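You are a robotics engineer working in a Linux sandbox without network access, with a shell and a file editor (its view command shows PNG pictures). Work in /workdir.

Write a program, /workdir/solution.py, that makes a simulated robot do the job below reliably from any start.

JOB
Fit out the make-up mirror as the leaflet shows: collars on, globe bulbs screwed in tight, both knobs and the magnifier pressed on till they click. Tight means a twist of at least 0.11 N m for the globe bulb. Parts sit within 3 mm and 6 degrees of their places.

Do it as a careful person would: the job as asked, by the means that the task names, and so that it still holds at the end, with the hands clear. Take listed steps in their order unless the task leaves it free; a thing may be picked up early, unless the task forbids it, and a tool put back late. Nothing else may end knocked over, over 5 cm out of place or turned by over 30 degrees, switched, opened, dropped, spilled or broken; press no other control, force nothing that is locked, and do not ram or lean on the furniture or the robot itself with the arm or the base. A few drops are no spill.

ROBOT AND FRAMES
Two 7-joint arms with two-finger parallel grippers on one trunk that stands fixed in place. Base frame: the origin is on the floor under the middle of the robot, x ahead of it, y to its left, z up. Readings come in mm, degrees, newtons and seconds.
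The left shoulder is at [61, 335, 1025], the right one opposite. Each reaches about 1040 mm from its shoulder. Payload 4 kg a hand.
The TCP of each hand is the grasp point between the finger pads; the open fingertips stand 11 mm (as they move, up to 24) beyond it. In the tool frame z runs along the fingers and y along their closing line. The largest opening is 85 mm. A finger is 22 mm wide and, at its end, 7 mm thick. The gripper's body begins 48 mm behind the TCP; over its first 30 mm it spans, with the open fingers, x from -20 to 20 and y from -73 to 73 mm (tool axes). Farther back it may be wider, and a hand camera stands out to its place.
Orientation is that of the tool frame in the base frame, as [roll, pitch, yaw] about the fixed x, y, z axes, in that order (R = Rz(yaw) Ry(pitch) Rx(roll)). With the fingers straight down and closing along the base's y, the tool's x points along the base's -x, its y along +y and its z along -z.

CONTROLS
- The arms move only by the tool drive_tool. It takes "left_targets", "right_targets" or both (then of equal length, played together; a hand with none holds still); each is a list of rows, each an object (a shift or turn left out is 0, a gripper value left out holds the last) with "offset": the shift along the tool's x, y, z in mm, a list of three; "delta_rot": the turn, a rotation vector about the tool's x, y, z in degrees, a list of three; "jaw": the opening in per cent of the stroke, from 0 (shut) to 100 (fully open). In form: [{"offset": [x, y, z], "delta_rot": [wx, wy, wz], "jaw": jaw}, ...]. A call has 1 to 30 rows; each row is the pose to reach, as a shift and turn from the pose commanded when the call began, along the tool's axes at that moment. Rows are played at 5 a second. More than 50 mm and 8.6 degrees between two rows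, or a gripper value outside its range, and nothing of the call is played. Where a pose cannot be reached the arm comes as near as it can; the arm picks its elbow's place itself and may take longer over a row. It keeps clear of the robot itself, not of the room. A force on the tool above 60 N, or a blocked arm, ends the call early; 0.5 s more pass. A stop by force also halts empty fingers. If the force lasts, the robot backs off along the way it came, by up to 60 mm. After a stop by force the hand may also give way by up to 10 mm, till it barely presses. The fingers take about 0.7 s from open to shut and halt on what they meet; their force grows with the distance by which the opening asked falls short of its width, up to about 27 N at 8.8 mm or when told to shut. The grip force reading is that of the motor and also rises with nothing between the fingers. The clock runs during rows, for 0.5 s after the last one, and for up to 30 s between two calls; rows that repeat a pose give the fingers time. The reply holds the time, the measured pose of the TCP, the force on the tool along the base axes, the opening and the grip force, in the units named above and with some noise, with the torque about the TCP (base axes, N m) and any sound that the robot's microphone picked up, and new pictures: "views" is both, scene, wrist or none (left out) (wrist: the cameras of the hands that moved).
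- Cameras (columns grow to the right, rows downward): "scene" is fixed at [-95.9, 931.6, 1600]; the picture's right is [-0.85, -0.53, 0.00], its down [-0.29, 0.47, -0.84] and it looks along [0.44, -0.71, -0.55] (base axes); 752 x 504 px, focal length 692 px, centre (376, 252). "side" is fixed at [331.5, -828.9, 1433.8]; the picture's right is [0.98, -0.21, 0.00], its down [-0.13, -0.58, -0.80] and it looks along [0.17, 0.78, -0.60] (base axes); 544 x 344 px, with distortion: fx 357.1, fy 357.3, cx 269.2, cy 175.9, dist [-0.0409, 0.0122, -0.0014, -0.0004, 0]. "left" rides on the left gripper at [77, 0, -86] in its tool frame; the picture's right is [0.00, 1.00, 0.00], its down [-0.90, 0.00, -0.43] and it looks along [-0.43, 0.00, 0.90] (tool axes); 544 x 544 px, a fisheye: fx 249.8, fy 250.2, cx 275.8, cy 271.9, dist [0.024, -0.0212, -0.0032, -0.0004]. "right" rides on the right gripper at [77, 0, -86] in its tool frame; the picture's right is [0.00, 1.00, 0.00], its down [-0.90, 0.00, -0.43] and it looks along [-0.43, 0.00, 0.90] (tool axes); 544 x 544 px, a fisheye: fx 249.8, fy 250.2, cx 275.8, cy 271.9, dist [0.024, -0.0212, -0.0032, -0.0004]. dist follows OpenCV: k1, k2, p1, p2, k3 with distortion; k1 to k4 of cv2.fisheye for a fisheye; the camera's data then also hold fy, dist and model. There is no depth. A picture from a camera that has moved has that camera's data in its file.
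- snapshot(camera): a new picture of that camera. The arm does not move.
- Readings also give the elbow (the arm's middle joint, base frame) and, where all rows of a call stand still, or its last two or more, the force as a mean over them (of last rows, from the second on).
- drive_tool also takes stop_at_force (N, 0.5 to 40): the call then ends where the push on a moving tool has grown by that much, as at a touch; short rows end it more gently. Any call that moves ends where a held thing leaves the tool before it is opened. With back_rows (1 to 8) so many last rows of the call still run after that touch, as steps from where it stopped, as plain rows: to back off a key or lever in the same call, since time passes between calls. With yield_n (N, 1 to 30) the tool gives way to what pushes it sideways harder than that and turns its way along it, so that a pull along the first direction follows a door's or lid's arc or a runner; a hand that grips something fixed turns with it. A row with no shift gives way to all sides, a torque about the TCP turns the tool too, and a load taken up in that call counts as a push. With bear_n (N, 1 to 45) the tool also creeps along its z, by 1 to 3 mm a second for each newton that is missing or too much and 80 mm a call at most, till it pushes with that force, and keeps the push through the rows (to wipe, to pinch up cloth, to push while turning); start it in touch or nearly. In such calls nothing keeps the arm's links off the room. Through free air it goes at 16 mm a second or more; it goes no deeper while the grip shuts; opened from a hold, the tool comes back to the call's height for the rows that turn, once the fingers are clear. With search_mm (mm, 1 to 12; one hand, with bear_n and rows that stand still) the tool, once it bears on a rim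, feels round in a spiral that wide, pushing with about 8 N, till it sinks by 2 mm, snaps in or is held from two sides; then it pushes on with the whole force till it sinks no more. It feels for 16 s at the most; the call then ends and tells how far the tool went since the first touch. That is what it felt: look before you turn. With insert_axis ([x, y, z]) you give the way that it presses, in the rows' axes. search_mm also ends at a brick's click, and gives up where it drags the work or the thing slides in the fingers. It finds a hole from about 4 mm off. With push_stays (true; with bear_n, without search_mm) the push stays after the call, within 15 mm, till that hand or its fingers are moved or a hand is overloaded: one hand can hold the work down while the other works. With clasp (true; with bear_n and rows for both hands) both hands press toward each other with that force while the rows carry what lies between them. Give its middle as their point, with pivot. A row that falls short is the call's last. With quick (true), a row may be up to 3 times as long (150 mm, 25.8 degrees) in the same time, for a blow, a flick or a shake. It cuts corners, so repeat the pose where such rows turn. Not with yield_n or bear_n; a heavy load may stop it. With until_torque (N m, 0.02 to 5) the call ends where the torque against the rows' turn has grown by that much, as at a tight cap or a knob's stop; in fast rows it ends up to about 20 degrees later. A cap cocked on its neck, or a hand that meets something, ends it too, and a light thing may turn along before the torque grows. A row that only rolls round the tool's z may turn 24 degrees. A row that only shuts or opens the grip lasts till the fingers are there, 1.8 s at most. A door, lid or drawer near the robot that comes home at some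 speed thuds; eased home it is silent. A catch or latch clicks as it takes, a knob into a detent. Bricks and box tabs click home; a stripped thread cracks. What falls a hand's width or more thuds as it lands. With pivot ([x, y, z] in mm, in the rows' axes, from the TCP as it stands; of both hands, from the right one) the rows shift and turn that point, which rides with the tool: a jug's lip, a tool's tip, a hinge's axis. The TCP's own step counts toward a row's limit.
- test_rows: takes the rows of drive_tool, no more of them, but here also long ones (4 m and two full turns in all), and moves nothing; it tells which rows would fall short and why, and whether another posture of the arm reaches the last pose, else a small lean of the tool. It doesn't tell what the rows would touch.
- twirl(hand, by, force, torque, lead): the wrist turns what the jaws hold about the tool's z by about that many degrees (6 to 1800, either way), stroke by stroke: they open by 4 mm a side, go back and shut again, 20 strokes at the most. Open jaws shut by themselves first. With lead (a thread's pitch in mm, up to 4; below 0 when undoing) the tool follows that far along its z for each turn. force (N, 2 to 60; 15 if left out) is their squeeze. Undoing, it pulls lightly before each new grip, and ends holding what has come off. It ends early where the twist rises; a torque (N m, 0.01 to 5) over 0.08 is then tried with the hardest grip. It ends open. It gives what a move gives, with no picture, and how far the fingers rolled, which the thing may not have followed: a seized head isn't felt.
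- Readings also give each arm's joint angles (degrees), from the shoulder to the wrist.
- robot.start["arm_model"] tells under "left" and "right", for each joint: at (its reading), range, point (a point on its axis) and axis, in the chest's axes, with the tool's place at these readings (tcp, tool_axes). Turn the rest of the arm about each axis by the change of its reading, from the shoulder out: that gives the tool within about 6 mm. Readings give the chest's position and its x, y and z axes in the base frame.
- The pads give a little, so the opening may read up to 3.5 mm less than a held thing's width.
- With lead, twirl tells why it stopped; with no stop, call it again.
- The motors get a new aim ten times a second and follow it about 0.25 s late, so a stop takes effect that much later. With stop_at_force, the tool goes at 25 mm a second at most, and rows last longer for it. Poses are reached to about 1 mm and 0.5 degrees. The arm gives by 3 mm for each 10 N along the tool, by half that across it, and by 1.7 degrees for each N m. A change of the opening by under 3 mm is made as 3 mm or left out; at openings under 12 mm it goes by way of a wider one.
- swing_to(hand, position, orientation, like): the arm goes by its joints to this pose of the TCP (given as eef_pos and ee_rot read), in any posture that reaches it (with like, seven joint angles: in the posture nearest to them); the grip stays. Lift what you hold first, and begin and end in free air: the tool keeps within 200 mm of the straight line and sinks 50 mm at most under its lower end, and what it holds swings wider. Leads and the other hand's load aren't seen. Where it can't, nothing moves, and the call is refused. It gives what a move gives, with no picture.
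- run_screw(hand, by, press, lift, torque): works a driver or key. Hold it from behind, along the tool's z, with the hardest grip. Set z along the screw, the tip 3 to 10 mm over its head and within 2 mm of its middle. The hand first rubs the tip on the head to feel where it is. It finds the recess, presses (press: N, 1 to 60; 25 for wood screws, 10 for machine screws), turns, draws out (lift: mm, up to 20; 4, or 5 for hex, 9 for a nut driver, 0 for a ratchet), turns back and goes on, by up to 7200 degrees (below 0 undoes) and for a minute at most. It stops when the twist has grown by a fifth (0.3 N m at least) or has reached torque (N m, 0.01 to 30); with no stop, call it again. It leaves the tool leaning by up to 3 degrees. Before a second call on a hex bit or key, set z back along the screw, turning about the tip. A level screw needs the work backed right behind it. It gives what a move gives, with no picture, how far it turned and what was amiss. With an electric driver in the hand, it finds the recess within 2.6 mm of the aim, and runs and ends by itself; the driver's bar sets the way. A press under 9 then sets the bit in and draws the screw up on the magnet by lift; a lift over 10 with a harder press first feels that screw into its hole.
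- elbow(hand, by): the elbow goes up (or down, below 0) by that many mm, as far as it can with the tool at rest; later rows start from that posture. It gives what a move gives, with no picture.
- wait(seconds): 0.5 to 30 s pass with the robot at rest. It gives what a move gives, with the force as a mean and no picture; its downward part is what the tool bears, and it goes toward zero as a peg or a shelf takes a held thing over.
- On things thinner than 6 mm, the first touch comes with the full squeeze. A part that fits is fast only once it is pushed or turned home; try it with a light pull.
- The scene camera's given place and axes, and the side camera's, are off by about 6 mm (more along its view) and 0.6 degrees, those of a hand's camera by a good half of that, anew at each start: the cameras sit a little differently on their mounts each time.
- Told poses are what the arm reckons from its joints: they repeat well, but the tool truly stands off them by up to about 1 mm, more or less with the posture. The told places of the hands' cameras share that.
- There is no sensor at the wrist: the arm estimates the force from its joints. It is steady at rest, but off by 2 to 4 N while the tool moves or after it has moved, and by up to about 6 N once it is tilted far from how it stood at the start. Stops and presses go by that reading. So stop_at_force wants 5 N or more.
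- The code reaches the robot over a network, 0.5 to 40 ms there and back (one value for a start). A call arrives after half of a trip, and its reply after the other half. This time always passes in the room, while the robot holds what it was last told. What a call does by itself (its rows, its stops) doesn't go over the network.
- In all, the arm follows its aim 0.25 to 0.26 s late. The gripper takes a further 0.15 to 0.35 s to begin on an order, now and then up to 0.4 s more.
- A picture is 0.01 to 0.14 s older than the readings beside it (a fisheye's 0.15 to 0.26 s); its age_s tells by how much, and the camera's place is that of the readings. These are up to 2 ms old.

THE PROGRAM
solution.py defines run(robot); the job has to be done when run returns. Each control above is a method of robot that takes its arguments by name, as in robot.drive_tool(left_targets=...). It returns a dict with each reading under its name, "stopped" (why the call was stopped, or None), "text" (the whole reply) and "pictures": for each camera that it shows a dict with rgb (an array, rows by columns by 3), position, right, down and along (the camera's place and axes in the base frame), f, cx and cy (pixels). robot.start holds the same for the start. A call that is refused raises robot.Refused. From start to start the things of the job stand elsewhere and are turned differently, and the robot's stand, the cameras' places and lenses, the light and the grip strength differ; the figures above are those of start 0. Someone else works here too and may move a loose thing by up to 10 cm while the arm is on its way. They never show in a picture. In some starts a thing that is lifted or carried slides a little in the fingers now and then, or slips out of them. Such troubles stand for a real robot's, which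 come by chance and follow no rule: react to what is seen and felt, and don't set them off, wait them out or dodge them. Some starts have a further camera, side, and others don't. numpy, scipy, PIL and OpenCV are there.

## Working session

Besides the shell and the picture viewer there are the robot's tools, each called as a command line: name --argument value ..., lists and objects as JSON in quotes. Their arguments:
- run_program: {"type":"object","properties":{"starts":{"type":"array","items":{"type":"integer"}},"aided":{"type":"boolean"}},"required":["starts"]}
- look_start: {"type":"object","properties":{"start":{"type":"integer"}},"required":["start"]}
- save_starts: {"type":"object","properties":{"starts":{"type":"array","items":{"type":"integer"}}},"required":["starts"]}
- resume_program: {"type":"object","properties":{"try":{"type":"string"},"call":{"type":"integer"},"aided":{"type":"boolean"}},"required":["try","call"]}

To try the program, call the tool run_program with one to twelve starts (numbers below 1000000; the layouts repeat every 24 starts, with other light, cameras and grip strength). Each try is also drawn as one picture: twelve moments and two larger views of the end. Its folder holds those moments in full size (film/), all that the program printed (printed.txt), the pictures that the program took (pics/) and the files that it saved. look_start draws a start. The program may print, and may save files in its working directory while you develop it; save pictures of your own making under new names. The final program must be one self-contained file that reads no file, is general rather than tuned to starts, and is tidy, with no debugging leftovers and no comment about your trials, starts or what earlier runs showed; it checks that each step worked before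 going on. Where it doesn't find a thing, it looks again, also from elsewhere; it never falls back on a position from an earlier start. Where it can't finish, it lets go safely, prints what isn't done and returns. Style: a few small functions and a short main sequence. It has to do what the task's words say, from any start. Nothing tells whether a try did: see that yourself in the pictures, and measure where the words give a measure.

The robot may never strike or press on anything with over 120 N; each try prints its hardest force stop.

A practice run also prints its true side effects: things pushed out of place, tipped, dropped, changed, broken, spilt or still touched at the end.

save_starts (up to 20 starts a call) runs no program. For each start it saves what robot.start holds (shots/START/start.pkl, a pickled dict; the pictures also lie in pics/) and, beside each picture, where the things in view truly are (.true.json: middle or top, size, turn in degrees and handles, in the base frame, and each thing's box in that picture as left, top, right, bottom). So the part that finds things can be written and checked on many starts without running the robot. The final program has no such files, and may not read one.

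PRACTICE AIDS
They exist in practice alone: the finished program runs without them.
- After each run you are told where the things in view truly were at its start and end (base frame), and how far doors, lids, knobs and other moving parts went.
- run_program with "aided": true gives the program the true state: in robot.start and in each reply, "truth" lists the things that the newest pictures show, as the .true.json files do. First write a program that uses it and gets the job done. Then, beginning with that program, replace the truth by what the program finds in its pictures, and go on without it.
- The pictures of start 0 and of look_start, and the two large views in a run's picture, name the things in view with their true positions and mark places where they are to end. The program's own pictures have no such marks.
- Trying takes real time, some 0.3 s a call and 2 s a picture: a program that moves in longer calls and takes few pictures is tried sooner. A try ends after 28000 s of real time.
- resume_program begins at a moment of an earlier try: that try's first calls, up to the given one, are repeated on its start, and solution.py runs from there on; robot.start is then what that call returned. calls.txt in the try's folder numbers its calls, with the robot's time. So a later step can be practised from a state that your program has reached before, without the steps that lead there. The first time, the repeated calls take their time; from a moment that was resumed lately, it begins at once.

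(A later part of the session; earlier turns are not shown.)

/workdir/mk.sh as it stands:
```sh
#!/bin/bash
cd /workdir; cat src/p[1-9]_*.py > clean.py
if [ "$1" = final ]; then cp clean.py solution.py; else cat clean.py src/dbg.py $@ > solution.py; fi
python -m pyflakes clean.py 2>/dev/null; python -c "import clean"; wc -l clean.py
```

```bash
cd /workdir && cat src/p5_job.py
```

```text
# ---------------------------------------------------------------- keeping track

class Bench:
    """What is known of the mirror and the parts, and the looking that keeps it up to date."""

    def __init__(self, robot):
        self.arms = self.left, self.right = Arm(robot, 'left'), Arm(robot, 'right')
        self.places = [Place(kind, spot) for kind, spots in PLACES.items() for spot in spots]
        self.mirror = self.mat = None
        self.loose, self.unseen, self.tried = [], list(SPOTS), []
        self.mishaps = 0

    def ground(self, points):
        """The height of the mirror, tray, mat or table at these points."""
        tops = [(self.mirror, (0, 0), (135, 150), FRAME), (self.mat, (-40, -270), (93, 62), TRAY),
                (self.mat, (-2, 0), (156, 400), MAT)]
        return np.max([np.where((abs(from_mirror(pose, points)[..., :2] - middle) < half).all(-1), top, TABLE)
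                       for pose, middle, half, top in tops], 0)

    def parts(self, kind):
        return [thing for thing in self.loose if thing.kind == kind]

    def doubt(self, thing):
        """Grows by one for every two tries that were made in vain on a thing at this spot."""
        return sum(length(thing.centre - centre) < 20 for centre in self.tried) // 2

    def relief(self, without=None):
        things = self.loose + [place.part(self.mirror) for place in self.places if place.filled]
        others = [thing for thing in things if not without or length(thing.centre - without.centre) > 10]
        return Relief(self.mirror, self.ground, others)

    def marks(self):
        """The topmost thing at each spot of the mirror, to see its pose by."""
        tops = {spot: ('socket', (*spot, FRAME + 8)) for spot in SOCKETS}
        tops.update({place.spot[:2]: (place.kind, place.spot) for place in self.places if place.home})
        return list(tops.values())

    def use(self, arm):
        """Gets the other arm out of the way, and this one out of a twisted posture."""
        self.arms[arm is self.left].park()
        if abs(arm.joints[2]) > 70 or abs(arm.joints[4]) > 110:
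            arm.park()

    def settle(self, mirror):
        """Notes the mirror's pose. Until the work on it begins, that also tells where the mat and the tray are."""
        self.mirror = mirror
        if not self.places[0].filled:
            self.mat = mirror

    def find_mirror(self):
        """Finds the mirror and, on its marks, the true mounts of both hand cameras."""
        for x, y in ((500, 0), (500, 200), (500, -150), (380, 0), (620, 0)):
            self.use(self.left)
            self.left.park()
            self.left.go(np.array([x, y, 1050]), posture(-15, 30), within=30)
            self.settle(locate_mirror(self.left.look(), self.marks()))
            if self.calibrate(self.right) and self.calibrate(self.left):
                return
        raise Trouble('the mirror was not found')

    def overview(self, arm, roll=0):
        """A picture of the whole mirror."""
        self.use(arm)
        arm.jaw(85)
        arm.travel(self.relief(), *arm.viewpoint(on_mirror(self.mirror, (20, 0, 845)), 0, roll, 13), within=30)
        return arm.look()

    def calibrate(self, arm):
        """Fits the mirror's pose and, the first time, the camera's mount. Tells whether enough marks agree."""
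        views = [self.overview(arm, roll * arm.sign) for roll in (70, 0, -70)]
        leeway = (8, 8, 0.01, 0.001) if arm.mount.any() else (8, 8, 12, 1)
        mirror, mount, count = register(views, self.marks(), self.mirror, arm.mount, leeway)
        if count >= 10:
            self.settle(mirror)
            arm.mount = mount
        return count >= 10

    def track(self, arm, view):
        """Follows any small shift of the mirror in a picture. Returns how many marks were seen."""
        self.mirror, _, count = register([view], self.marks(), self.mirror, arm.mount, (2, 0.5, 0.01, 0.001))
        return count

    def inspect(self, arm, place):
        """Checks that the mirror has stayed, and that a flat part which has not clicked sits at its place."""
        view = self.overview(arm)
        if self.track(arm, view) < 3:
            raise Trouble('the mirror is not where it was')
        if not place.home and place.kind != 'bulb':
            seen = refine([view], place.part(self.mirror), (0.4, 0.4, 2), 0)
            place.filled = is_real([view], seen, self.ground, 0.7) and self.sits(seen, place)
            if not place.filled:
                raise Trouble(f'the {place.kind} is not at its place')

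    def sits(self, thing, place):
        off = thing.centre - place.part(self.mirror).centre
        return thing.kind == place.kind and length(off[:2]) < 3 and abs(off[2]) < 3.5 and angle(thing.axis, UP) < 10

    def is_loose(self, thing):
        """False for what is only a fitted part, or a bare socket that looks like a knob."""
        near = [place for place in self.places if length((place.part(self.mirror).centre - thing.centre)[:2]) < 20]
        return not near or any(place.kind == thing.kind and not place.filled for place in near)

    def scan(self, spot, reach=125):
        """Looks at a spot from two sides, others after a mishap, and renews what is known of the parts round it."""
        arm = self.left if spot[1] > 0 else self.right
        self.use(arm)
        arm.jaw(85)
        views, shift = [], RANDOM.uniform(-25, 25) * min(self.mishaps, 3)
        for pose in sorted((arm.viewpoint(spot, shift + aside) for aside in (-60, 60)), key=lambda p: arm.miss(*p)):
            arm.travel(self.relief(), *pose, within=30)
            views.append(arm.look())
        found = [thing for kind in SIZES for thing in find(views, kind, self.ground, spot, reach)]
        found = [at_rest(views, thing, self.ground) for thing in distinct(found)]
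        for place in self.places:
            place.filled = place.filled or any(self.sits(thing, place) for thing in found)
        found = [thing for thing in found if self.is_loose(thing)]
        self.loose = found + [old for old in self.loose if length((old.centre - spot)[:2]) > reach - 15
                              and all(length(old.centre - new.centre) > 20 for new in found)]

    def search(self, kind):
        """Looks over the table, the likeliest spots first, until all parts of a kind that are needed are known."""
        likeliest = np.array([-30, -340 if kind == 'bulb' else 320, 820])
        self.unseen.sort(key=lambda spot: length(spot - likeliest))
        needed = sum(place.kind == kind and not place.filled for place in self.places)
        while self.unseen and sum(not self.doubt(thing) for thing in self.parts(kind)) < needed:
            self.scan(on_mirror(self.mirror, self.unseen.pop(0)))
        if not self.parts(kind):
            raise Trouble(f'no loose {kind} was found')


# ---------------------------------------------------------------- the job

@dataclass
class Move:
    """The plan for taking a thing to a goal: by which arm and grip, from which hand pose to which."""
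    thing: Thing
    goal: Thing
    arm: Arm
    grip: Grip
    pick: tuple
    put: tuple

    def load(self):
        return body_points(self.thing.kind, self.grip.centre, self.grip.axis)

    def holds(self):
        return abs(self.arm.width - self.grip.width) < 4

    def check_grip(self):
        if not self.holds():
            raise Trouble(f'the {self.thing.kind} is not in the fingers')

    def slip(self, view):
        """How far a flat part is seen to have slid down in the fingers."""
        held = Thing(self.thing.kind, self.arm.position + self.arm.rotation @ self.grip.centre, UP)
        seen = refine([view], held, 2, 6)
        shift = seen.centre - held.centre
        return shift if seen.score > 0.8 * SURE[held.kind] and shift[2] < 0 and length(shift) > 2.5 else np.zeros(3)


class Job(Bench):
    carrying = None

    def plan(self, thing, goal, grips, sweep=0):
        """The best move by one of the grips, or None. After mishaps the less favoured grips get their chance."""
        grips = [replace(grip, cost=grip.cost + RANDOM.uniform(0, 2 * self.mishaps)) for grip in grips]
        relief = self.relief(thing)
        for arm in sorted(self.arms, key=lambda a: length(thing.centre - a.shoulder)):
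            plan = plan_move(arm.shoulder, relief, thing, goal, grips, sweep)
            if plan:
                return Move(thing, goal, arm, *plan)

    def route(self, thing, goal):
        move = self.plan(thing, goal, plain_grips(thing.kind))
        return self.detour(thing, goal) if thing.kind == 'bulb' and not move else move

    def resting_places(self, relief, tilt):
        """Bulbs as they would rest, at this tilt, on the bare spots near the tray."""
        height = max(20.7, 43 * np.cos(np.radians(tilt)) + 6.5 * np.sin(np.radians(tilt)))
        for heading, y, x in product((0, 45, -45, 90, -90, 135, 180), (-480, -290, -530, -365), (-40, 10, 60, 110)):
            spot = on_mirror(self.mat, (x, y, 0))
            if relief.floor(spot):
                yield Thing('bulb', spot + (relief.floor(spot) + height) * UP, -posture(heading, -tilt)[:, 2])

    def detour(self, bulb, goal):
        """A move that lays a bulb on a bare spot, turned so that it can be taken to its goal from there."""
        relief = self.relief(bulb)
        for grips in globe_grips(-130, 130), globe_grips(-130, 130, [0]), gap_grips():
            grips = [grip for grip in grips if best_pose(self.right.shoulder, relief, bulb, grip)[0] < np.inf]
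            for lying in self.resting_places(relief, 77) if grips else ():
                move = self.plan(bulb, lying, grips)
                if move and self.plan(lying, goal, globe_grips(40, 60)):
                    return move

    def choose(self, goal):
        """The move of a freshly seen part toward a goal. Standing bulbs go first, which makes room for the rest."""
        def rank(thing):
            return (self.doubt(thing), thing.axis[2] < 0.9,
                    not self.plan(thing, goal, plain_grips(thing.kind)), length(thing.centre - goal.centre))

        for _ in range(8):
            self.search(goal.kind)
            part = min(self.parts(goal.kind), key=rank)
            self.tried.append(part.centre)
            self.scan(part.centre)
            for thing in self.parts(goal.kind):
                move = length(thing.centre - part.centre) < 20 and self.route(thing, goal)
                if move:
                    return move
        raise Trouble(f'no {goal.kind} lies where it can be gripped')

    def pick(self, move):
        """Takes hold of a loose thing, after a last look to see that it is still there."""
        arm, thing, (position, rotation) = move.arm, move.thing, move.pick
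        self.use(arm)
        arm.jaw(move.grip.opening)
        arm.travel(self.relief(), position + 45 * UP, rotation)
        seen = refine([arm.look()], thing, (1.5, 1.5, 0), 0)
        if seen.score < SURE[thing.kind] * 0.6 or length(seen.centre - thing.centre) > 3:
            raise Trouble(f'the {thing.kind} is no longer where it was')
        arm.take(position, rotation)
        move.check_grip()
        self.loose.remove(thing)
        self.tried = [centre for centre in self.tried if length(centre - thing.centre) > 20]
        self.carrying = move

    def set_down(self, move, pose, lying):
        """Puts the held thing down with the hand at this pose, and notes how it then lies."""
        move.arm.travel(self.relief(), pose[0] + 15 * UP, pose[1], move.load())
        move.arm.lower(17, 6)
        self.carrying = None
        self.loose.append(lying)
        move.arm.let_go()

    def line_up(self, move, place, height):
        """Brings the held part to a height over its place, after a look at both. Returns the hand's position there."""
        arm, grip, (position, rotation) = move.arm, move.grip, move.put
        arm.cross(self.relief(), short_of(position + height * UP, rotation), rotation, move.load())
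        view = arm.look()
        self.track(arm, view)
        move.check_grip()
        position = place.part(self.mirror).centre + height * UP - rotation @ grip.centre
        if place.kind != 'bulb':
            position -= move.slip(view)
        arm.travel(self.relief(), position, rotation, move.load(), within=1.2)
        return position

    def insert(self, move, place):
        """Lowers the held part into its place, feeling for the way in if need be, and pushes it home."""
        arm, (rim, force) = move.arm, FITS[place.kind]
        for _ in range(3):
            seat, clicks = self.line_up(move, place, rim + 4) - (rim + 4) * UP, arm.clicks
            arm.lower(rim + 6, 6)
            if arm.position[2] > seat[2] + 0.35 * rim:
                arm.drive([{}] * 10, bear_n=9, search_mm=5, insert_axis=(-UP @ arm.rotation).tolist())
            move.check_grip()
            off = arm.position - seat
            if -5 < off[2] < max(4, 0.4 * rim) and length(off[:2]) < 9 and arm.lower(5 + force, force):
                place.home = arm.clicks > clicks and place.kind in CLICKING
                self.carrying, place.filled, place.turned = None, place.home or place.kind == 'bulb', 0
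                return arm.let_go()
            arm.go(arm.position + 30 * UP)
        raise Trouble(f'the {place.kind} did not go in')

    def put_on(self, place):
        goal = place.part(self.mirror)
        move = self.choose(goal)
        self.pick(move)
        if move.goal is not goal:
            return self.set_down(move, move.put, move.goal)
        self.insert(move, place)
        self.inspect(move.arm, place)

    def press(self, place):
        """Presses with shut fingers on a part that has not clicked yet."""
        part = place.part(self.mirror)
        move = self.plan(part, part, presses(place.kind))
        if not move:
            raise Trouble(f'there is no room to press the {place.kind}')
        arm, clicks, (position, rotation) = move.arm, move.arm.clicks, move.put
        self.use(arm)
        arm.jaw(0)
        arm.travel(self.relief(), position + 10 * UP, rotation, within=1.2)
        firm = arm.lower(45, 35)
        height = arm.position[2] - position[2]
        place.filled = place.home = arm.clicks > clicks or (firm and abs(height) < 4)
        arm.let_go()
        self.inspect(arm, place)

    def tighten(self, place):
        """Screws a bulb in by strokes round its own axis, until it is down and stops the hand twice in a row."""
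        bulb = place.part(self.mirror)
        move = self.plan(bulb, bulb, turning_grips(), sweep=STROKE // 2)
        if not move:
            raise Trouble('there is no room to turn a bulb')
        arm, grip, (position, middle) = move.arm, move.grip, move.put

        def pose(progress):
            rotation = turn((STROKE / 2 - progress) * UP) @ middle
            return place.part(self.mirror).centre - rotation @ grip.centre, rotation

        self.use(arm)
        arm.jaw(grip.opening)
        arm.travel(self.relief(), short_of(position + 45 * UP, middle), middle)
        self.track(arm, arm.look())
        arm.travel(self.relief(), pose(0)[0] + 35 * UP, pose(0)[1])
        arm.take(*pose(0))
        stalls = 0
        for _ in range(25):
            place.filled = move.holds()
            move.check_grip()
            before = arm.rotation
            stopped = arm.follow([pose(p) for p in np.linspace(0, STROKE, 15)[1:]], until_torque=0.45)
            stroke = length(turn_vector(before.T @ arm.rotation))
            place.turned += stroke
            stalls = stalls + 1 if stopped and stroke < 25 else 0
            place.home = stalls >= 2 and place.turned > 0.95 * 360 * THREAD / PITCH
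            if place.home or stalls > 4:
                break
            arm.jaw(grip.opening)
            arm.follow([pose(p) for p in np.linspace(stroke, 0, int(stroke / 7) + 2)[1:]])
            arm.go(*pose(0))
            arm.jaw(0)
        arm.let_go()
        self.inspect(arm, place)

    def put_back(self, move):
        """Sets the held thing down where it came from or, if it is a bulb, on a bare spot."""
        relief = self.relief()
        for tilt in (77, 60, 45) if move.thing.kind == 'bulb' else ():
            for lying in self.resting_places(relief, tilt):
                cost, pose = best_pose(move.arm.shoulder, relief, lying, move.grip)
                if cost < 6:
                    return self.set_down(move, pose, lying)
        self.set_down(move, move.pick, move.thing)

    def free_hands(self):
        """Puts back what is still held and takes the hands away."""
        move = self.carrying
        if move:
            move.arm.jaw(0)
            if move.arm.width > 8:
                self.put_back(move)
        self.carrying = None
        for arm in self.arms:
            if not arm.parked:
                arm.let_go()

    def recover(self, place):
        """After a mishap: frees the hands, then looks afresh at the mirror and at where the hands were."""
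        spots = [np.r_[max(arm.position[0], self.mirror[0] - 110), arm.position[1], 825]
                 for arm in self.arms if not arm.parked]
        self.free_hands()
        self.unseen = list(SPOTS)
        if not self.calibrate(self.right if place.kind == 'bulb' else self.left):
            self.find_mirror()
        for spot in spots + [place.part(self.mirror).centre]:
            self.scan(spot)

    def complete(self, place):
        """Works on a place until its part is home."""
        mishap, self.mishaps = None, 0
        for _ in range(10):
            try:
                if mishap:
                    self.recover(place)
                mishap = None
                if not place.filled:
                    self.put_on(place)
                if place.kind == 'collar':
                    place.home = place.filled
                elif place.filled and not place.home:
                    (self.press if place.kind in CLICKING else self.tighten)(place)
                if place.home:
                    return
            except Trouble as trouble:
                mishap, self.mishaps = trouble, self.mishaps + 1
        raise mishap or Trouble(f'a {place.kind} does not go home')


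def run(robot):
    job = Job(robot)
    try:
        job.find_mirror()
        for place in job.places:
            job.complete(place)
    except Trouble as trouble:
        print(f'Stopped: {trouble}. Not done:', ', '.join(place.kind for place in job.places if not place.home))
        with suppress(Trouble):
            job.free_hands()
    for arm in job.arms:
        with suppress(Trouble):
            arm.park()
```

```bash
cd /workdir && cat src/dbg.py ex11.py rp.py e3.py sm.sh; grep -h SAMPLE runs/027_*/out.txt | head -60
```

```text
# ======================= development wrapper
import builtins, pickle, time, traceback, functools
_f = open('out.txt', 'w'); _LOG = []; _N = [0]; _T = [None]
np.set_printoptions(precision=1, suppress=True, linewidth=200)
def log(*a): builtins.print(f'[{_N[0]}]', *a, file=_f, flush=True)
def print(*a): log('PRINT', *a); builtins.print(*a)
def _s(x):
    if isinstance(x, Thing): return f'<{x.kind} {x.centre} tilt {angle(x.axis, UP):.0f} az {bearing(x.axis):.0f} s {x.score:.2f}>'
    if isinstance(x, Grip): return f'<grip tilt {x.tilt} w {x.width} c {x.cost:.1f}>'
    if isinstance(x, Arm): return x.side
    if isinstance(x, Move): return _s((x.thing, x.arm, x.grip, x.pick[1], x.put[1]))
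    if isinstance(x, Place): return f'{x.kind}{x.spot[:2]}'
    if isinstance(x, (list, tuple)): return '(' + ', '.join(_s(y) for y in x) + ')'
    if isinstance(x, np.ndarray) and x.shape == (3, 3): return f'R(lean {angle(x[:,2], -UP):.0f} to {bearing(x[:,2]):.0f} yaw {bearing(turn(-swing(-UP, x[:,2])) @ x[:,0]):.0f})'
    if isinstance(x, (View, Job, Relief)): return ''
    if isinstance(x, (float, np.floating)): return f'{x:.2f}'
    return str(x)
class _Robot:
    def __init__(s, r): s.r = r; s.start = r.start; s.Refused = r.Refused
    def __getattr__(s, name):
        def call(**k):
            _N[0] += 1
            try: r = getattr(s.r, name)(**k)
            except s.r.Refused as e: log('REFUSED', name, e); raise
            if 'truth' in r and r['truth']: _T[0] = r['truth']
            opts = {a: b for a, b in k.items() if not a.endswith('_targets') and a not in ('insert_axis', 'like', 'camera')}
            side = k.get('hand') or ('left' if 'left_targets' in k else 'right')
            extra = [l for l in r['text'].split('\n') if l and not l.startswith(('clock', 'left_', 'right_', 'chest', 'left joints', 'right joints', 'truth'))] if name not in ('snapshot',) else []
            if name not in ('snapshot', 'test_rows'):
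                log('   .', name[:5], side[0], len(k.get(side + '_targets', [])), opts or '', 't', r['clock'], r[side + '_eef_pos'], 'w', r[side + '_width'], 'F', np.array(r[side + '_force']), 'Mz', r[side + '_moment'][2], 'q', np.array(r[side + '_joint angles']).round().astype(int), *(['!!'] + extra if extra else []))
            elif name == 'test_rows': log('   . test', r['text'])
            return r
        return call
def _trace(owner, name):
    f = getattr(owner, name) if owner else globals()[name]
    @functools.wraps(f)
    def g(*a, **k):
        log('>', name, *[_s(x) for x in a if not isinstance(x, (View, Job, Relief))])
        r = f(*a, **k)
        if name == 'scan': log('<', name, 'pic', len(_LOG) - 2, *['\n      ' + _s(t) for t in a[0].loose if length((t.centre - a[1])[:2]) < 135])
        elif name == 'tighten': log('< tighten turned', round(a[1].turned), a[1].home)
        elif r is not None: log('<', name, _s(r))
        return r
    setattr(owner, name, g) if owner else globals().__setitem__(name, g)
for _o in (Bench, Job):
    for _n in list(vars(_o)):
        if callable(getattr(_o, _n)) and not _n.startswith('_') and _n not in ('relief', 'use', 'plan', 'search', 'let_go', 'fitted', 'marks', 'parts', 'is_loose', 'note', 'take', 'look_at_mirror', 'choose', 'calibrate', 'line_up', 'insert', 'route', 'sits', 'track', 'overview', 'detour', 'doubt', 'ground', 'settle', 'resting_places'): _trace(_o, _n)
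_register = register
def register(views, marks, pose, mount, leeway):
    r = _register(views, marks, pose, mount, leeway)
    log('  register', [v.idx for v in views], r[0], 'moved', r[0] - pose, 'n', r[2], r[1] if len(views) > 1 else '')
    return r
_tinit = Trouble.__init__
def _tinit2(s, *a): _tinit(s, *a); log('TROUBLE', *a)
Trouble.__init__ = _tinit2
_look = Arm.look
def _look2(s):
    v = _look(s)
    _LOG.append(dict(n=_N[0], side=s.side, pic={k: x for k, x in v.picture.items() if k != 'rgb'}, png=cv2.imencode('.png', v.picture['rgb'])[1], mount=s.mount.copy(), p=s.position.copy(), R=s.rotation.copy(), width=s.width, truth=_T[0], fits=[]))
    v.idx = len(_LOG) - 1
    return v
Arm.look = _look2
_refine = refine
def refine(views, thing, shift, lean, shape=None):
    r = _refine(views, thing, shift, lean)
    import sys
    who = sys._getframe(1).f_code.co_name
    if who not in ('find', 'register', '<listcomp>'):
        for v in views: _LOG[v.idx]['fits'].append((shape or thing.kind, r.centre, r.axis))
        tr = ''
        if _T[0]:
            c = r.centre - (12 * r.axis if thing.kind == 'bulb' else 0)
            t = min([t for t in _T[0] if thing.kind in t['name']] or _T[0], key=lambda t: length(np.array(t['centre']) - c)); tr = f"truth-seen {np.array(t['centre']) - c} tilt {t['tilt']}"
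        log('  refine', who, shape or '', 'pic', [v.idx for v in views], _s(r), 'moved', r.centre - thing.centre, f'{angle(r.axis, thing.axis):.1f}', tr)
    return r
_at_rest = at_rest
def at_rest(views, thing, pose):
    r = _at_rest(views, thing, pose)
    for v in views: _LOG[v.idx]['fits'].append(('stem' if r.kind == 'bulb' and r.axis[2] < 1 else r.kind, r.centre, r.axis))
    return r
_run = run
def run(robot):
    t0 = time.time()
    try: _run(_Robot(robot))
    except Exception: log(traceback.format_exc()); builtins.print(traceback.format_exc()[-400:])
    finally: pickle.dump(_LOG, open('log.pkl', 'wb')); log('real', round(time.time() - t0), 'cpu', round(time.process_time()))

def _topple(job, rng, kinds):
    done = []
    for kind in kinds:
        job.search(kind) if not done or kind != done[-1].kind else None
        ups = [t for t in job.parts(kind) if t.axis[2] > 0.9 and all(length(t.centre - d.centre) > 25 for d in done)]
        if not ups: continue
        job.scan(ups[0].centre)
        part = min(job.parts(kind), key=lambda t: length(t.centre - ups[0].centre))
        job.loose += [d for d in done if all(length(d.centre - t.centre) > 15 for t in job.loose)]
        relief, move = job.relief(part), None
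        for _ in range(400):
            spot = on_mirror(job.mat, (rng.uniform(-130, 70), rng.uniform(190, 480), 0))
            ring = spot + np.vstack([r * circle(UP, UP)[0] for r in (8, 16, 27)]); h = relief.maps[0][tuple(relief.cell(ring).T)]
            if h.max() != h.min() or h.max() > MAT: continue
            goal = Thing(kind, spot + (h[0] + SIZES[kind][0] + 1) * UP, turn(rng.uniform(0, 360) * UP)[:, 0])
            move = job.plan(part, goal, rim_grips(kind)[27::3])
            if move and move.arm is job.left: break
        if not move: continue
        try:
            job.pick(move); job.set_down(move, move.put, goal)
        except Trouble:
            job.free_hands(); continue
        done.append(goal)
        for k in range(3):
            s = goal.centre + np.r_[rng.uniform(-60, 60, 2), 0] * (k > 0); s[0] = max(s[0], job.mirror[0] - 130)
            job.scan(s); log('SAMPLE', kind, len(_LOG) - 2, goal.centre.tolist(), goal.axis.tolist(), s.tolist(), job.mirror.tolist())
def _run(robot):
    job = Job(robot); job.find_mirror()
    _topple(job, np.random.default_rng(int(abs(job.mirror.sum()) * 1000)), ('knob', 'knob', 'collar', 'collar'))
    for arm in job.arms: arm.park()
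    log('TOPPLED')
import pickle,glob,sys,time
from clean import *
import clean
from PIL import Image
np.set_printoptions(precision=1,suppress=True,linewidth=200)
def load(run):
    L=pickle.load(open((glob.glob('runs/'+run.replace(':','_start'))+glob.glob(f'runs/{run}_*'))[0]+'/log.pkl','rb')); return L
def V(l): return View(dict(l['pic'],rgb=cv2.imdecode(l['png'],1)),l['mount'],l['p'],l['R'],l['width'])
def draw(v,fits,centre=None,h=55,S=220,mask=False):
    u=v.pixel(fits[0][1] if centre is None else np.array(centre,float)).round().astype(int) if h<272 else np.array([272,272]); k=S/(2*h)
    rgb=v.rgb*(0.6+0.4*v.free[...,None]) if mask else v.rgb
    im=cv2.resize(np.ascontiguousarray(np.pad(rgb,((h,h),(h,h),(0,0)))[u[1]:u[1]+2*h,u[0]:u[0]+2*h]).astype(np.uint8),(S,S),interpolation=cv2.INTER_CUBIC)
    for sh,c,a in fits:
        P,_,w=outline(sh,c[None],a[None],v.eye); w=np.broadcast_to(w,P.shape[:2])
        for q in ((v.pixel(P[0][w[0]>0])-u+h+.5)*k-.5): cv2.circle(im,tuple(int(x) for x in (q*16).round()),16,(255,0,0),-1,cv2.LINE_AA,4)
    return im
def sheet(tiles,cols,out='v/a.png'):
    tiles=tiles+[tiles[0]*0]*(-len(tiles)%cols)
    Image.fromarray(np.vstack([np.hstack(tiles[i:i+cols]) for i in range(0,len(tiles),cols)])).save(out)
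if __name__=='__main__':
    L=load(sys.argv[1]); h=int(sys.argv[2]); idx=list(map(int,sys.argv[3:])); t=[]
    for i in idx:
        l=L[i]; t.append(draw(V(l),l['fits'],h=h if l['fits'] else 272,S=400 if len(idx)>4 else 600,mask=True))
    sheet(t,min(4,len(t)) if len(idx)>4 else min(2,len(t)))
from rp import *
import re
C=[('24',39,'knob',(536,267,816)),('38',21,'knob',(636,282,816)),('46',26,'knob',(530,437,816)),('48',31,'knob',(619,284,816)),('30',86,'collar',(596,146,823)),('29',59,'collar',(727,135,823)),('29',119,'collar',(708,102,849))]
AX=[-posture(h,-t)[:,2] for t in (45,90) for h in range(0,360,30)]
T=[]
for s,i,k,c in C:
    L=load('023:'+s); vs=[V(L[i]),V(L[i+1])]; c=np.array(c,float); t0=time.time()
    g=grid_around(c,100,2.5).reshape(-1,3); G=[]
    for a in AX:
        z=(833 if c[2]>840 else 803)+SIZES[k][0]*length(a[:2])+SIZES[k][1]*a[2]
        sc=evidence(vs,k,g+z*UP,a+0*g,sharp=False); j=sc.argmax(); G.append(Thing(k,g[j]+z*UP,a,sc[j]))
    F=sorted([refine(vs,x,(2,2,3),12) for x in G],key=lambda x:-x.score)
    tr=min(L[i]['truth'],key=lambda t:length(np.array(t['centre'])-c))
    print(s,k,tr['centre'],tr['tilt'],round(time.time()-t0,1))
    for x in F[:1]+[x for x in F if length(x.centre-c)<8][:4]: print('   ',x.centre,'tilt %.0f az %.0f s %.2f'%(angle(x.axis,UP),bearing(x.axis),x.score))
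    n=[x for x in F if length(x.centre-c)<8] or F
    T+=[draw(v,[(k,n[0].centre,n[0].axis)],c,h=30,S=180) for v in vs]
sheet(T,7 if 0 else 8)
#!/bin/bash
# summary of a batch
for d in runs/$1_*; do s=${d##*start}; echo "== $s clicks $(grep -ciE 'heard.*(snap|click)' $d/out.txt) thud $(grep -ciE 'heard.*thud' $d/out.txt) crack $(grep -ciE 'crack' $d/out.txt) detours $(grep -c '> set_down' $d/out.txt) turned $(grep '< tighten' $d/out.txt | awk '{printf "%s%s ", $5, ($6=="True"?"":"?")}') $(grep -E 'TROUBLE|> press|Traceback|REFUSED|PRINT' $d/out.txt | cut -c1-110 | head -8 | sed 's/^/\n     /' | tr -s '\n')"; done
[83] SAMPLE knob 12 [715.9755317769694, 370.7182084553033, 812.5] [-0.42766881456549166, 0.9039354982785813, 0.0] [715.9755317769694, 370.7182084553033, 812.5] [724.763442906037, -80.30966439866894, -0.24360985417190725]
[92] SAMPLE knob 14 [715.9755317769694, 370.7182084553033, 812.5] [-0.42766881456549166, 0.9039354982785813, 0.0] [735.1358733840619, 416.1347171242036, 812.5] [724.763442906037, -80.30966439866894, -0.24360985417190725]
[101] SAMPLE knob 16 [715.9755317769694, 370.7182084553033, 812.5] [-0.42766881456549166, 0.9039354982785813, 0.0] [720.7326119476987, 311.4489106295118, 812.5] [724.763442906037, -80.30966439866894, -0.24360985417190725]
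[136] SAMPLE knob 21 [640.4236836584066, 393.7955637869904, 812.5] [0.5917291644978409, -0.806136834465891, 0.0] [640.4236836584066, 393.7955637869904, 812.5] [724.763442906037, -80.30966439866894, -0.24360985417190725]
[146] SAMPLE knob 23 [640.4236836584066, 393.7955637869904, 812.5] [0.5917291644978409, -0.806136834465891, 0.0] [608.8546068287278, 413.58225553507884, 812.5] [724.763442906037, -80.30966439866894, -0.24360985417190725]
[155] SAMPLE knob 25 [640.4236836584066, 393.7955637869904, 812.5] [0.5917291644978409, -0.806136834465891, 0.0] [609.3975185225313, 402.76348026134065, 812.5] [724.763442906037, -80.30966439866894, -0.24360985417190725]
[188] SAMPLE collar 30 [671.9678696509881, 202.84564404124, 824.0] [0.07772235588609533, 0.9969750425138612, 0.0] [671.9678696509881, 202.84564404124, 824.0] [724.763442906037, -80.30966439866894, -0.24360985417190725]
[197] SAMPLE collar 32 [671.9678696509881, 202.84564404124, 824.0] [0.07772235588609533, 0.9969750425138612, 0.0] [625.5486034148005, 202.2496734080134, 824.0] [724.763442906037, -80.30966439866894, -0.24360985417190725]
[206] SAMPLE collar 34 [671.9678696509881, 202.84564404124, 824.0] [0.07772235588609533, 0.9969750425138612, 0.0] [620.5105305263472, 166.29605831678433, 824.0] [724.763442906037, -80.30966439866894, -0.24360985417190725]
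[83] SAMPLE knob 12 [516.7137456288783, 433.3376195810816, 812.5] [-0.7381865532835685, 0.6745966295137599, 0.0] [516.7137456288783, 433.3376195810816, 812.5] [626.1074776512911, -30.69997372424259, 0.2565564203623092]
[94] SAMPLE knob 14 [516.7137456288783, 433.3376195810816, 812.5] [-0.7381865532835685, 0.6745966295137599, 0.0] [528.0671408191598, 413.00298996556677, 812.5] [626.1074776512911, -30.69997372424259, 0.2565564203623092]
[103] SAMPLE knob 16 [516.7137456288783, 433.3376195810816, 812.5] [-0.7381865532835685, 0.6745966295137599, 0.0] [549.1932327944297, 411.6834475488836, 812.5] [626.1074776512911, -30.69997372424259, 0.2565564203623092]
[137] SAMPLE knob 21 [645.0488814674828, 308.4542808926004, 817.5] [0.5195131534306514, -0.854462452898043, 0.0] [645.0488814674828, 308.4542808926004, 817.5] [626.1074776512911, -30.69997372424259, 0.2565564203623092]
[145] SAMPLE knob 23 [645.0488814674828, 308.4542808926004, 817.5] [0.5195131534306514, -0.854462452898043, 0.0] [588.4962683714039, 283.3861371632092, 817.5] [626.1074776512911, -30.69997372424259, 0.2565564203623092]
[154] SAMPLE knob 25 [645.0488814674828, 308.4542808926004, 817.5] [0.5195131534306514, -0.854462452898043, 0.0] [639.2932372971096, 318.91196019046646, 817.5] [626.1074776512911, -30.69997372424259, 0.2565564203623092]
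[195] SAMPLE collar 32 [691.2118021335812, 317.70344789012285, 824.0] [0.263120462710479, -0.9647629875275189, 0.0] [691.2118021335812, 317.70344789012285, 824.0] [626.1074776512911, -30.69997372424259, 0.2565564203623092]
[204] SAMPLE collar 34 [691.2118021335812, 317.70344789012285, 824.0] [0.263120462710479, -0.9647629875275189, 0.0] [639.2868331187868, 276.10471776161717, 824.0] [626.1074776512911, -30.69997372424259, 0.2565564203623092]
[213] SAMPLE collar 36 [691.2118021335812, 317.70344789012285, 824.0] [0.263120462710479, -0.9647629875275189, 0.0] [668.115827326172, 374.769030784137, 824.0] [626.1074776512911, -30.69997372424259, 0.2565564203623092]
[90] SAMPLE knob 14 [659.6119546811921, 391.43544386083107, 812.5] [0.8104720143739097, 0.585777358658302, 0.0] [659.6119546811921, 391.43544386083107, 812.5] [674.3578948933731, -80.46341248321234, -0.0742437365658876]
[99] SAMPLE knob 16 [659.6119546811921, 391.43544386083107, 812.5] [0.8104720143739097, 0.585777358658302, 0.0] [659.7235428640221, 335.4125026228833, 812.5] [674.3578948933731, -80.46341248321234, -0.0742437365658876]
[108] SAMPLE knob 18 [659.6119546811921, 391.43544386083107, 812.5] [0.8104720143739097, 0.585777358658302, 0.0] [643.4131710049805, 413.10024342993756, 812.5] [674.3578948933731, -80.46341248321234, -0.0742437365658876]
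[142] SAMPLE knob 23 [724.9602031806626, 354.770640976252, 812.5] [0.4848342021362706, -0.8746060807237084, 0.0] [724.9602031806626, 354.770640976252, 812.5] [674.3578948933731, -80.46341248321234, -0.0742437365658876]
[151] SAMPLE knob 25 [724.9602031806626, 354.770640976252, 812.5] [0.4848342021362706, -0.8746060807237084, 0.0] [757.0994158182075, 394.1849466479867, 812.5] [674.3578948933731, -80.46341248321234, -0.0742437365658876]
[160] SAMPLE knob 27 [724.9602031806626, 354.770640976252, 812.5] [0.4848342021362706, -0.8746060807237084, 0.0] [742.1567014099924, 357.73621460303957, 812.5] [674.3578948933731, -80.46341248321234, -0.0742437365658876]
[193] SAMPLE collar 32 [690.6356703017581, 228.98315722616866, 824.0] [0.005965901776471549, 0.9999822038496454, 0.0] [690.6356703017581, 228.98315722616866, 824.0] [674.3578948933731, -80.46341248321234, -0.0742437365658876]
[202] SAMPLE collar 34 [690.6356703017581, 228.98315722616866, 824.0] [0.005965901776471549, 0.9999822038496454, 0.0] [746.7963960815389, 203.93730935186724, 824.0] [674.3578948933731, -80.46341248321234, -0.0742437365658876]
[212] SAMPLE collar 36 [690.6356703017581, 228.98315722616866, 824.0] [0.005965901776471549, 0.9999822038496454, 0.0] [702.7032118951855, 210.34150289591997, 824.0] [674.3578948933731, -80.46341248321234, -0.0742437365658876]
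[245] SAMPLE collar 41 [552.3243141683445, 248.6702761859362, 824.0] [0.29145920119063856, 0.9565832603810892, 0.0] [552.3243141683445, 248.6702761859362, 824.0] [674.3578948933731, -80.46341248321234, -0.0742437365658876]
[255] SAMPLE collar 43 [552.3243141683445, 248.6702761859362, 824.0] [0.29145920119063856, 0.9565832603810892, 0.0] [594.707720652831, 287.7597989648727, 824.0] [674.3578948933731, -80.46341248321234, -0.0742437365658876]
[264] SAMPLE collar 45 [552.3243141683445, 248.6702761859362, 824.0] [0.29145920119063856, 0.9565832603810892, 0.0] [544.3578948933731, 304.06309021553784, 824.0] [674.3578948933731, -80.46341248321234, -0.0742437365658876]
[83] SAMPLE knob 12 [606.4078084615907, 432.0915601448736, 812.5] [0.3436232010017594, -0.939107606045923, 0.0] [606.4078084615907, 432.0915601448736, 812.5] [674.5440999467068, -30.20539169444299, -0.09330969926343563]
[92] SAMPLE knob 14 [606.4078084615907, 432.0915601448736, 812.5] [0.3436232010017594, -0.939107606045923, 0.0] [664.4333920441073, 417.4133643615548, 812.5] [674.5440999467068, -30.20539169444299, -0.09330969926343563]
[101] SAMPLE knob 16 [606.4078084615907, 432.0915601448736, 812.5] [0.3436232010017594, -0.939107606045923, 0.0] [603.7673881567489, 384.9355960411291, 812.5] [674.5440999467068, -30.20539169444299, -0.09330969926343563]
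[136] SAMPLE knob 21 [696.2862654942671, 418.0555077868204, 812.5] [0.6513234095831071, -0.7588002478446065, 0.0] [696.2862654942671, 418.0555077868204, 812.5] [674.5440999467068, -30.20539169444299, -0.09330969926343563]
[145] SAMPLE knob 23 [696.2862654942671, 418.0555077868204, 812.5] [0.6513234095831071, -0.7588002478446065, 0.0] [644.8884675298141, 358.3364080624999, 812.5] [674.5440999467068, -30.20539169444299, -0.09330969926343563]
[155] SAMPLE knob 25 [696.2862654942671, 418.0555077868204, 812.5] [0.6513234095831071, -0.7588002478446065, 0.0] [682.3691016156888, 406.3821609467603, 812.5] [674.5440999467068, -30.20539169444299, -0.09330969926343563]
[187] SAMPLE collar 30 [564.696926399453, 335.9843529974446, 824.0] [0.6195808997371689, 0.7849328052011079, 0.0] [564.696926399453, 335.9843529974446, 824.0] [674.5440999467068, -30.20539169444299, -0.09330969926343563]
[197] SAMPLE collar 32 [564.696926399453, 335.9843529974446, 824.0] [0.6195808997371689, 0.7849328052011079, 0.0] [544.5440999467068, 355.2575641750911, 824.0] [674.5440999467068, -30.20539169444299, -0.09330969926343563]
[206] SAMPLE collar 34 [564.696926399453, 335.9843529974446, 824.0] [0.6195808997371689, 0.7849328052011079, 0.0] [544.5440999467068, 392.2080712782465, 824.0] [674.5440999467068, -30.20539169444299, -0.09330969926343563]
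[240] SAMPLE collar 39 [559.4459593088338, 418.46758018283066, 819.0] [-0.18603297361776466, -0.9825435016969641, 0.0] [559.4459593088338, 418.46758018283066, 819.0] [674.5440999467068, -30.20539169444299, -0.09330969926343563]
[250] SAMPLE collar 41 [559.4459593088338, 418.46758018283066, 819.0] [-0.18603297361776466, -0.9825435016969641, 0.0] [555.4858098107787, 426.66132733184753, 819.0] [674.5440999467068, -30.20539169444299, -0.09330969926343563]
[258] SAMPLE collar 43 [559.4459593088338, 418.46758018283066, 819.0] [-0.18603297361776466, -0.9825435016969641, 0.0] [544.5440999467068, 430.9999929959497, 819.0] [674.5440999467068, -30.20539169444299, -0.09330969926343563]
[101] SAMPLE knob 16 [636.3839262072823, 249.24971695635926, 817.5] [0.8636271021232329, 0.5041311619789307, 0.0] [636.3839262072823, 249.24971695635926, 817.5] [724.8661483423544, -79.83832498781223, 0.09377508756074036]
[110] SAMPLE knob 18 [636.3839262072823, 249.24971695635926, 817.5] [0.8636271021232329, 0.5041311619789307, 0.0] [675.0820730053208, 307.8986389235307, 817.5] [724.8661483423544, -79.83832498781223, 0.09377508756074036]
[119] SAMPLE knob 20 [636.3839262072823, 249.24971695635926, 817.5] [0.8636271021232329, 0.5041311619789307, 0.0] [642.5236994486488, 235.83878690910709, 817.5] [724.8661483423544, -79.83832498781223, 0.09377508756074036]
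[151] SAMPLE knob 25 [639.7511658926984, 373.4589739381813, 812.5] [-0.4023327529227925, 0.9154935040324247, 0.0] [639.7511658926984, 373.4589739381813, 812.5] [724.8661483423544, -79.83832498781223, 0.09377508756074036]
[160] SAMPLE knob 27 [639.7511658926984, 373.4589739381813, 812.5] [-0.4023327529227925, 0.9154935040324247, 0.0] [672.2500951776074, 414.8344577412183, 812.5] [724.8661483423544, -79.83832498781223, 0.09377508756074036]
[169] SAMPLE knob 29 [639.7511658926984, 373.4589739381813, 812.5] [-0.4023327529227925, 0.9154935040324247, 0.0] [666.4820017522882, 404.5950235869538, 812.5] [724.8661483423544, -79.83832498781223, 0.09377508756074036]
[202] SAMPLE collar 34 [789.4284499879512, 243.21011644496903, 824.0] [-0.3696352882961236, 0.9291769226827804, 0.0] [789.4284499879512, 243.21011644496903, 824.0] [724.8661483423544, -79.83832498781223, 0.09377508756074036]
[212] SAMPLE collar 36 [789.4284499879512, 243.21011644496903, 824.0] [-0.3696352882961236, 0.9291769226827804, 0.0] [741.7460684350355, 202.79880634211028, 824.0] [724.8661483423544, -79.83832498781223, 0.09377508756074036]
[223] SAMPLE collar 38 [789.4284499879512, 243.21011644496903, 824.0] [-0.3696352882961236, 0.9291769226827804, 0.0] [793.6743796708411, 216.79276768857363, 824.0] [724.8661483423544, -79.83832498781223, 0.09377508756074036]
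[255] SAMPLE collar 43 [736.1972240218353, 261.17684156097596, 824.0] [-0.512643589765364, 0.8586015081936912, 0.0] [736.1972240218353, 261.17684156097596, 824.0] [724.8661483423544, -79.83832498781223, 0.09377508756074036]
[263] SAMPLE collar 45 [736.1972240218353, 261.17684156097596, 824.0] [-0.512643589765364, 0.8586015081936912, 0.0] [748.0167731295218, 240.07019407246088, 824.0] [724.8661483423544, -79.83832498781223, 0.09377508756074036]
[272] SAMPLE collar 47 [736.1972240218353, 261.17684156097596, 824.0] [-0.512643589765364, 0.8586015081936912, 0.0] [769.0813967031102, 254.59157511847806, 824.0] [724.8661483423544, -79.83832498781223, 0.09377508756074036]
[90] SAMPLE knob 14 [707.2617155840204, 338.9811033958156, 812.5] [0.5931082083952761, -0.8051227565620945, 0.0] [707.2617155840204, 338.9811033958156, 812.5] [674.4031394213677, -129.31887094424619, 0.20673548931269928]
[98] SAMPLE knob 16 [707.2617155840204, 338.9811033958156, 812.5] [0.5931082083952761, -0.8051227565620945, 0.0] [751.6789365076406, 364.54947760667284, 812.5] [674.4031394213677, -129.31887094424619, 0.20673548931269928]
[108] SAMPLE knob 18 [707.2617155840204, 338.9811033958156, 812.5] [0.5931082083952761, -0.8051227565620945, 0.0] [671.2149594305079, 388.06686519544496, 812.5] [674.4031394213677, -129.31887094424619, 0.20673548931269928]
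[142] SAMPLE knob 23 [617.7342676226908, 169.8712326840163, 817.5] [-0.001175953183836509, 0.9999993085668157, 0.0] [617.7342676226908, 169.8712326840163, 817.5] [674.4031394213677, -129.31887094424619, 0.20673548931269928]
[153] SAMPLE knob 25 [617.7342676226908, 169.8712326840163, 817.5] [-0.001175953183836509, 0.9999993085668157, 0.0] [661.7621736763896, 157.46483820686785, 817.5] [674.4031394213677, -129.31887094424619, 0.20673548931269928]
[162] SAMPLE knob 27 [617.7342676226908, 169.8712326840163, 817.5] [-0.001175953183836509, 0.9999993085668157, 0.0] [584.4739965053319, 199.6467376121036, 817.5] [674.4031394213677, -129.31887094424619, 0.20673548931269928]
```

```bash
cd /workdir && cp -r src src_v5 && ./mk.sh
```

```text
1032 clean.py
```

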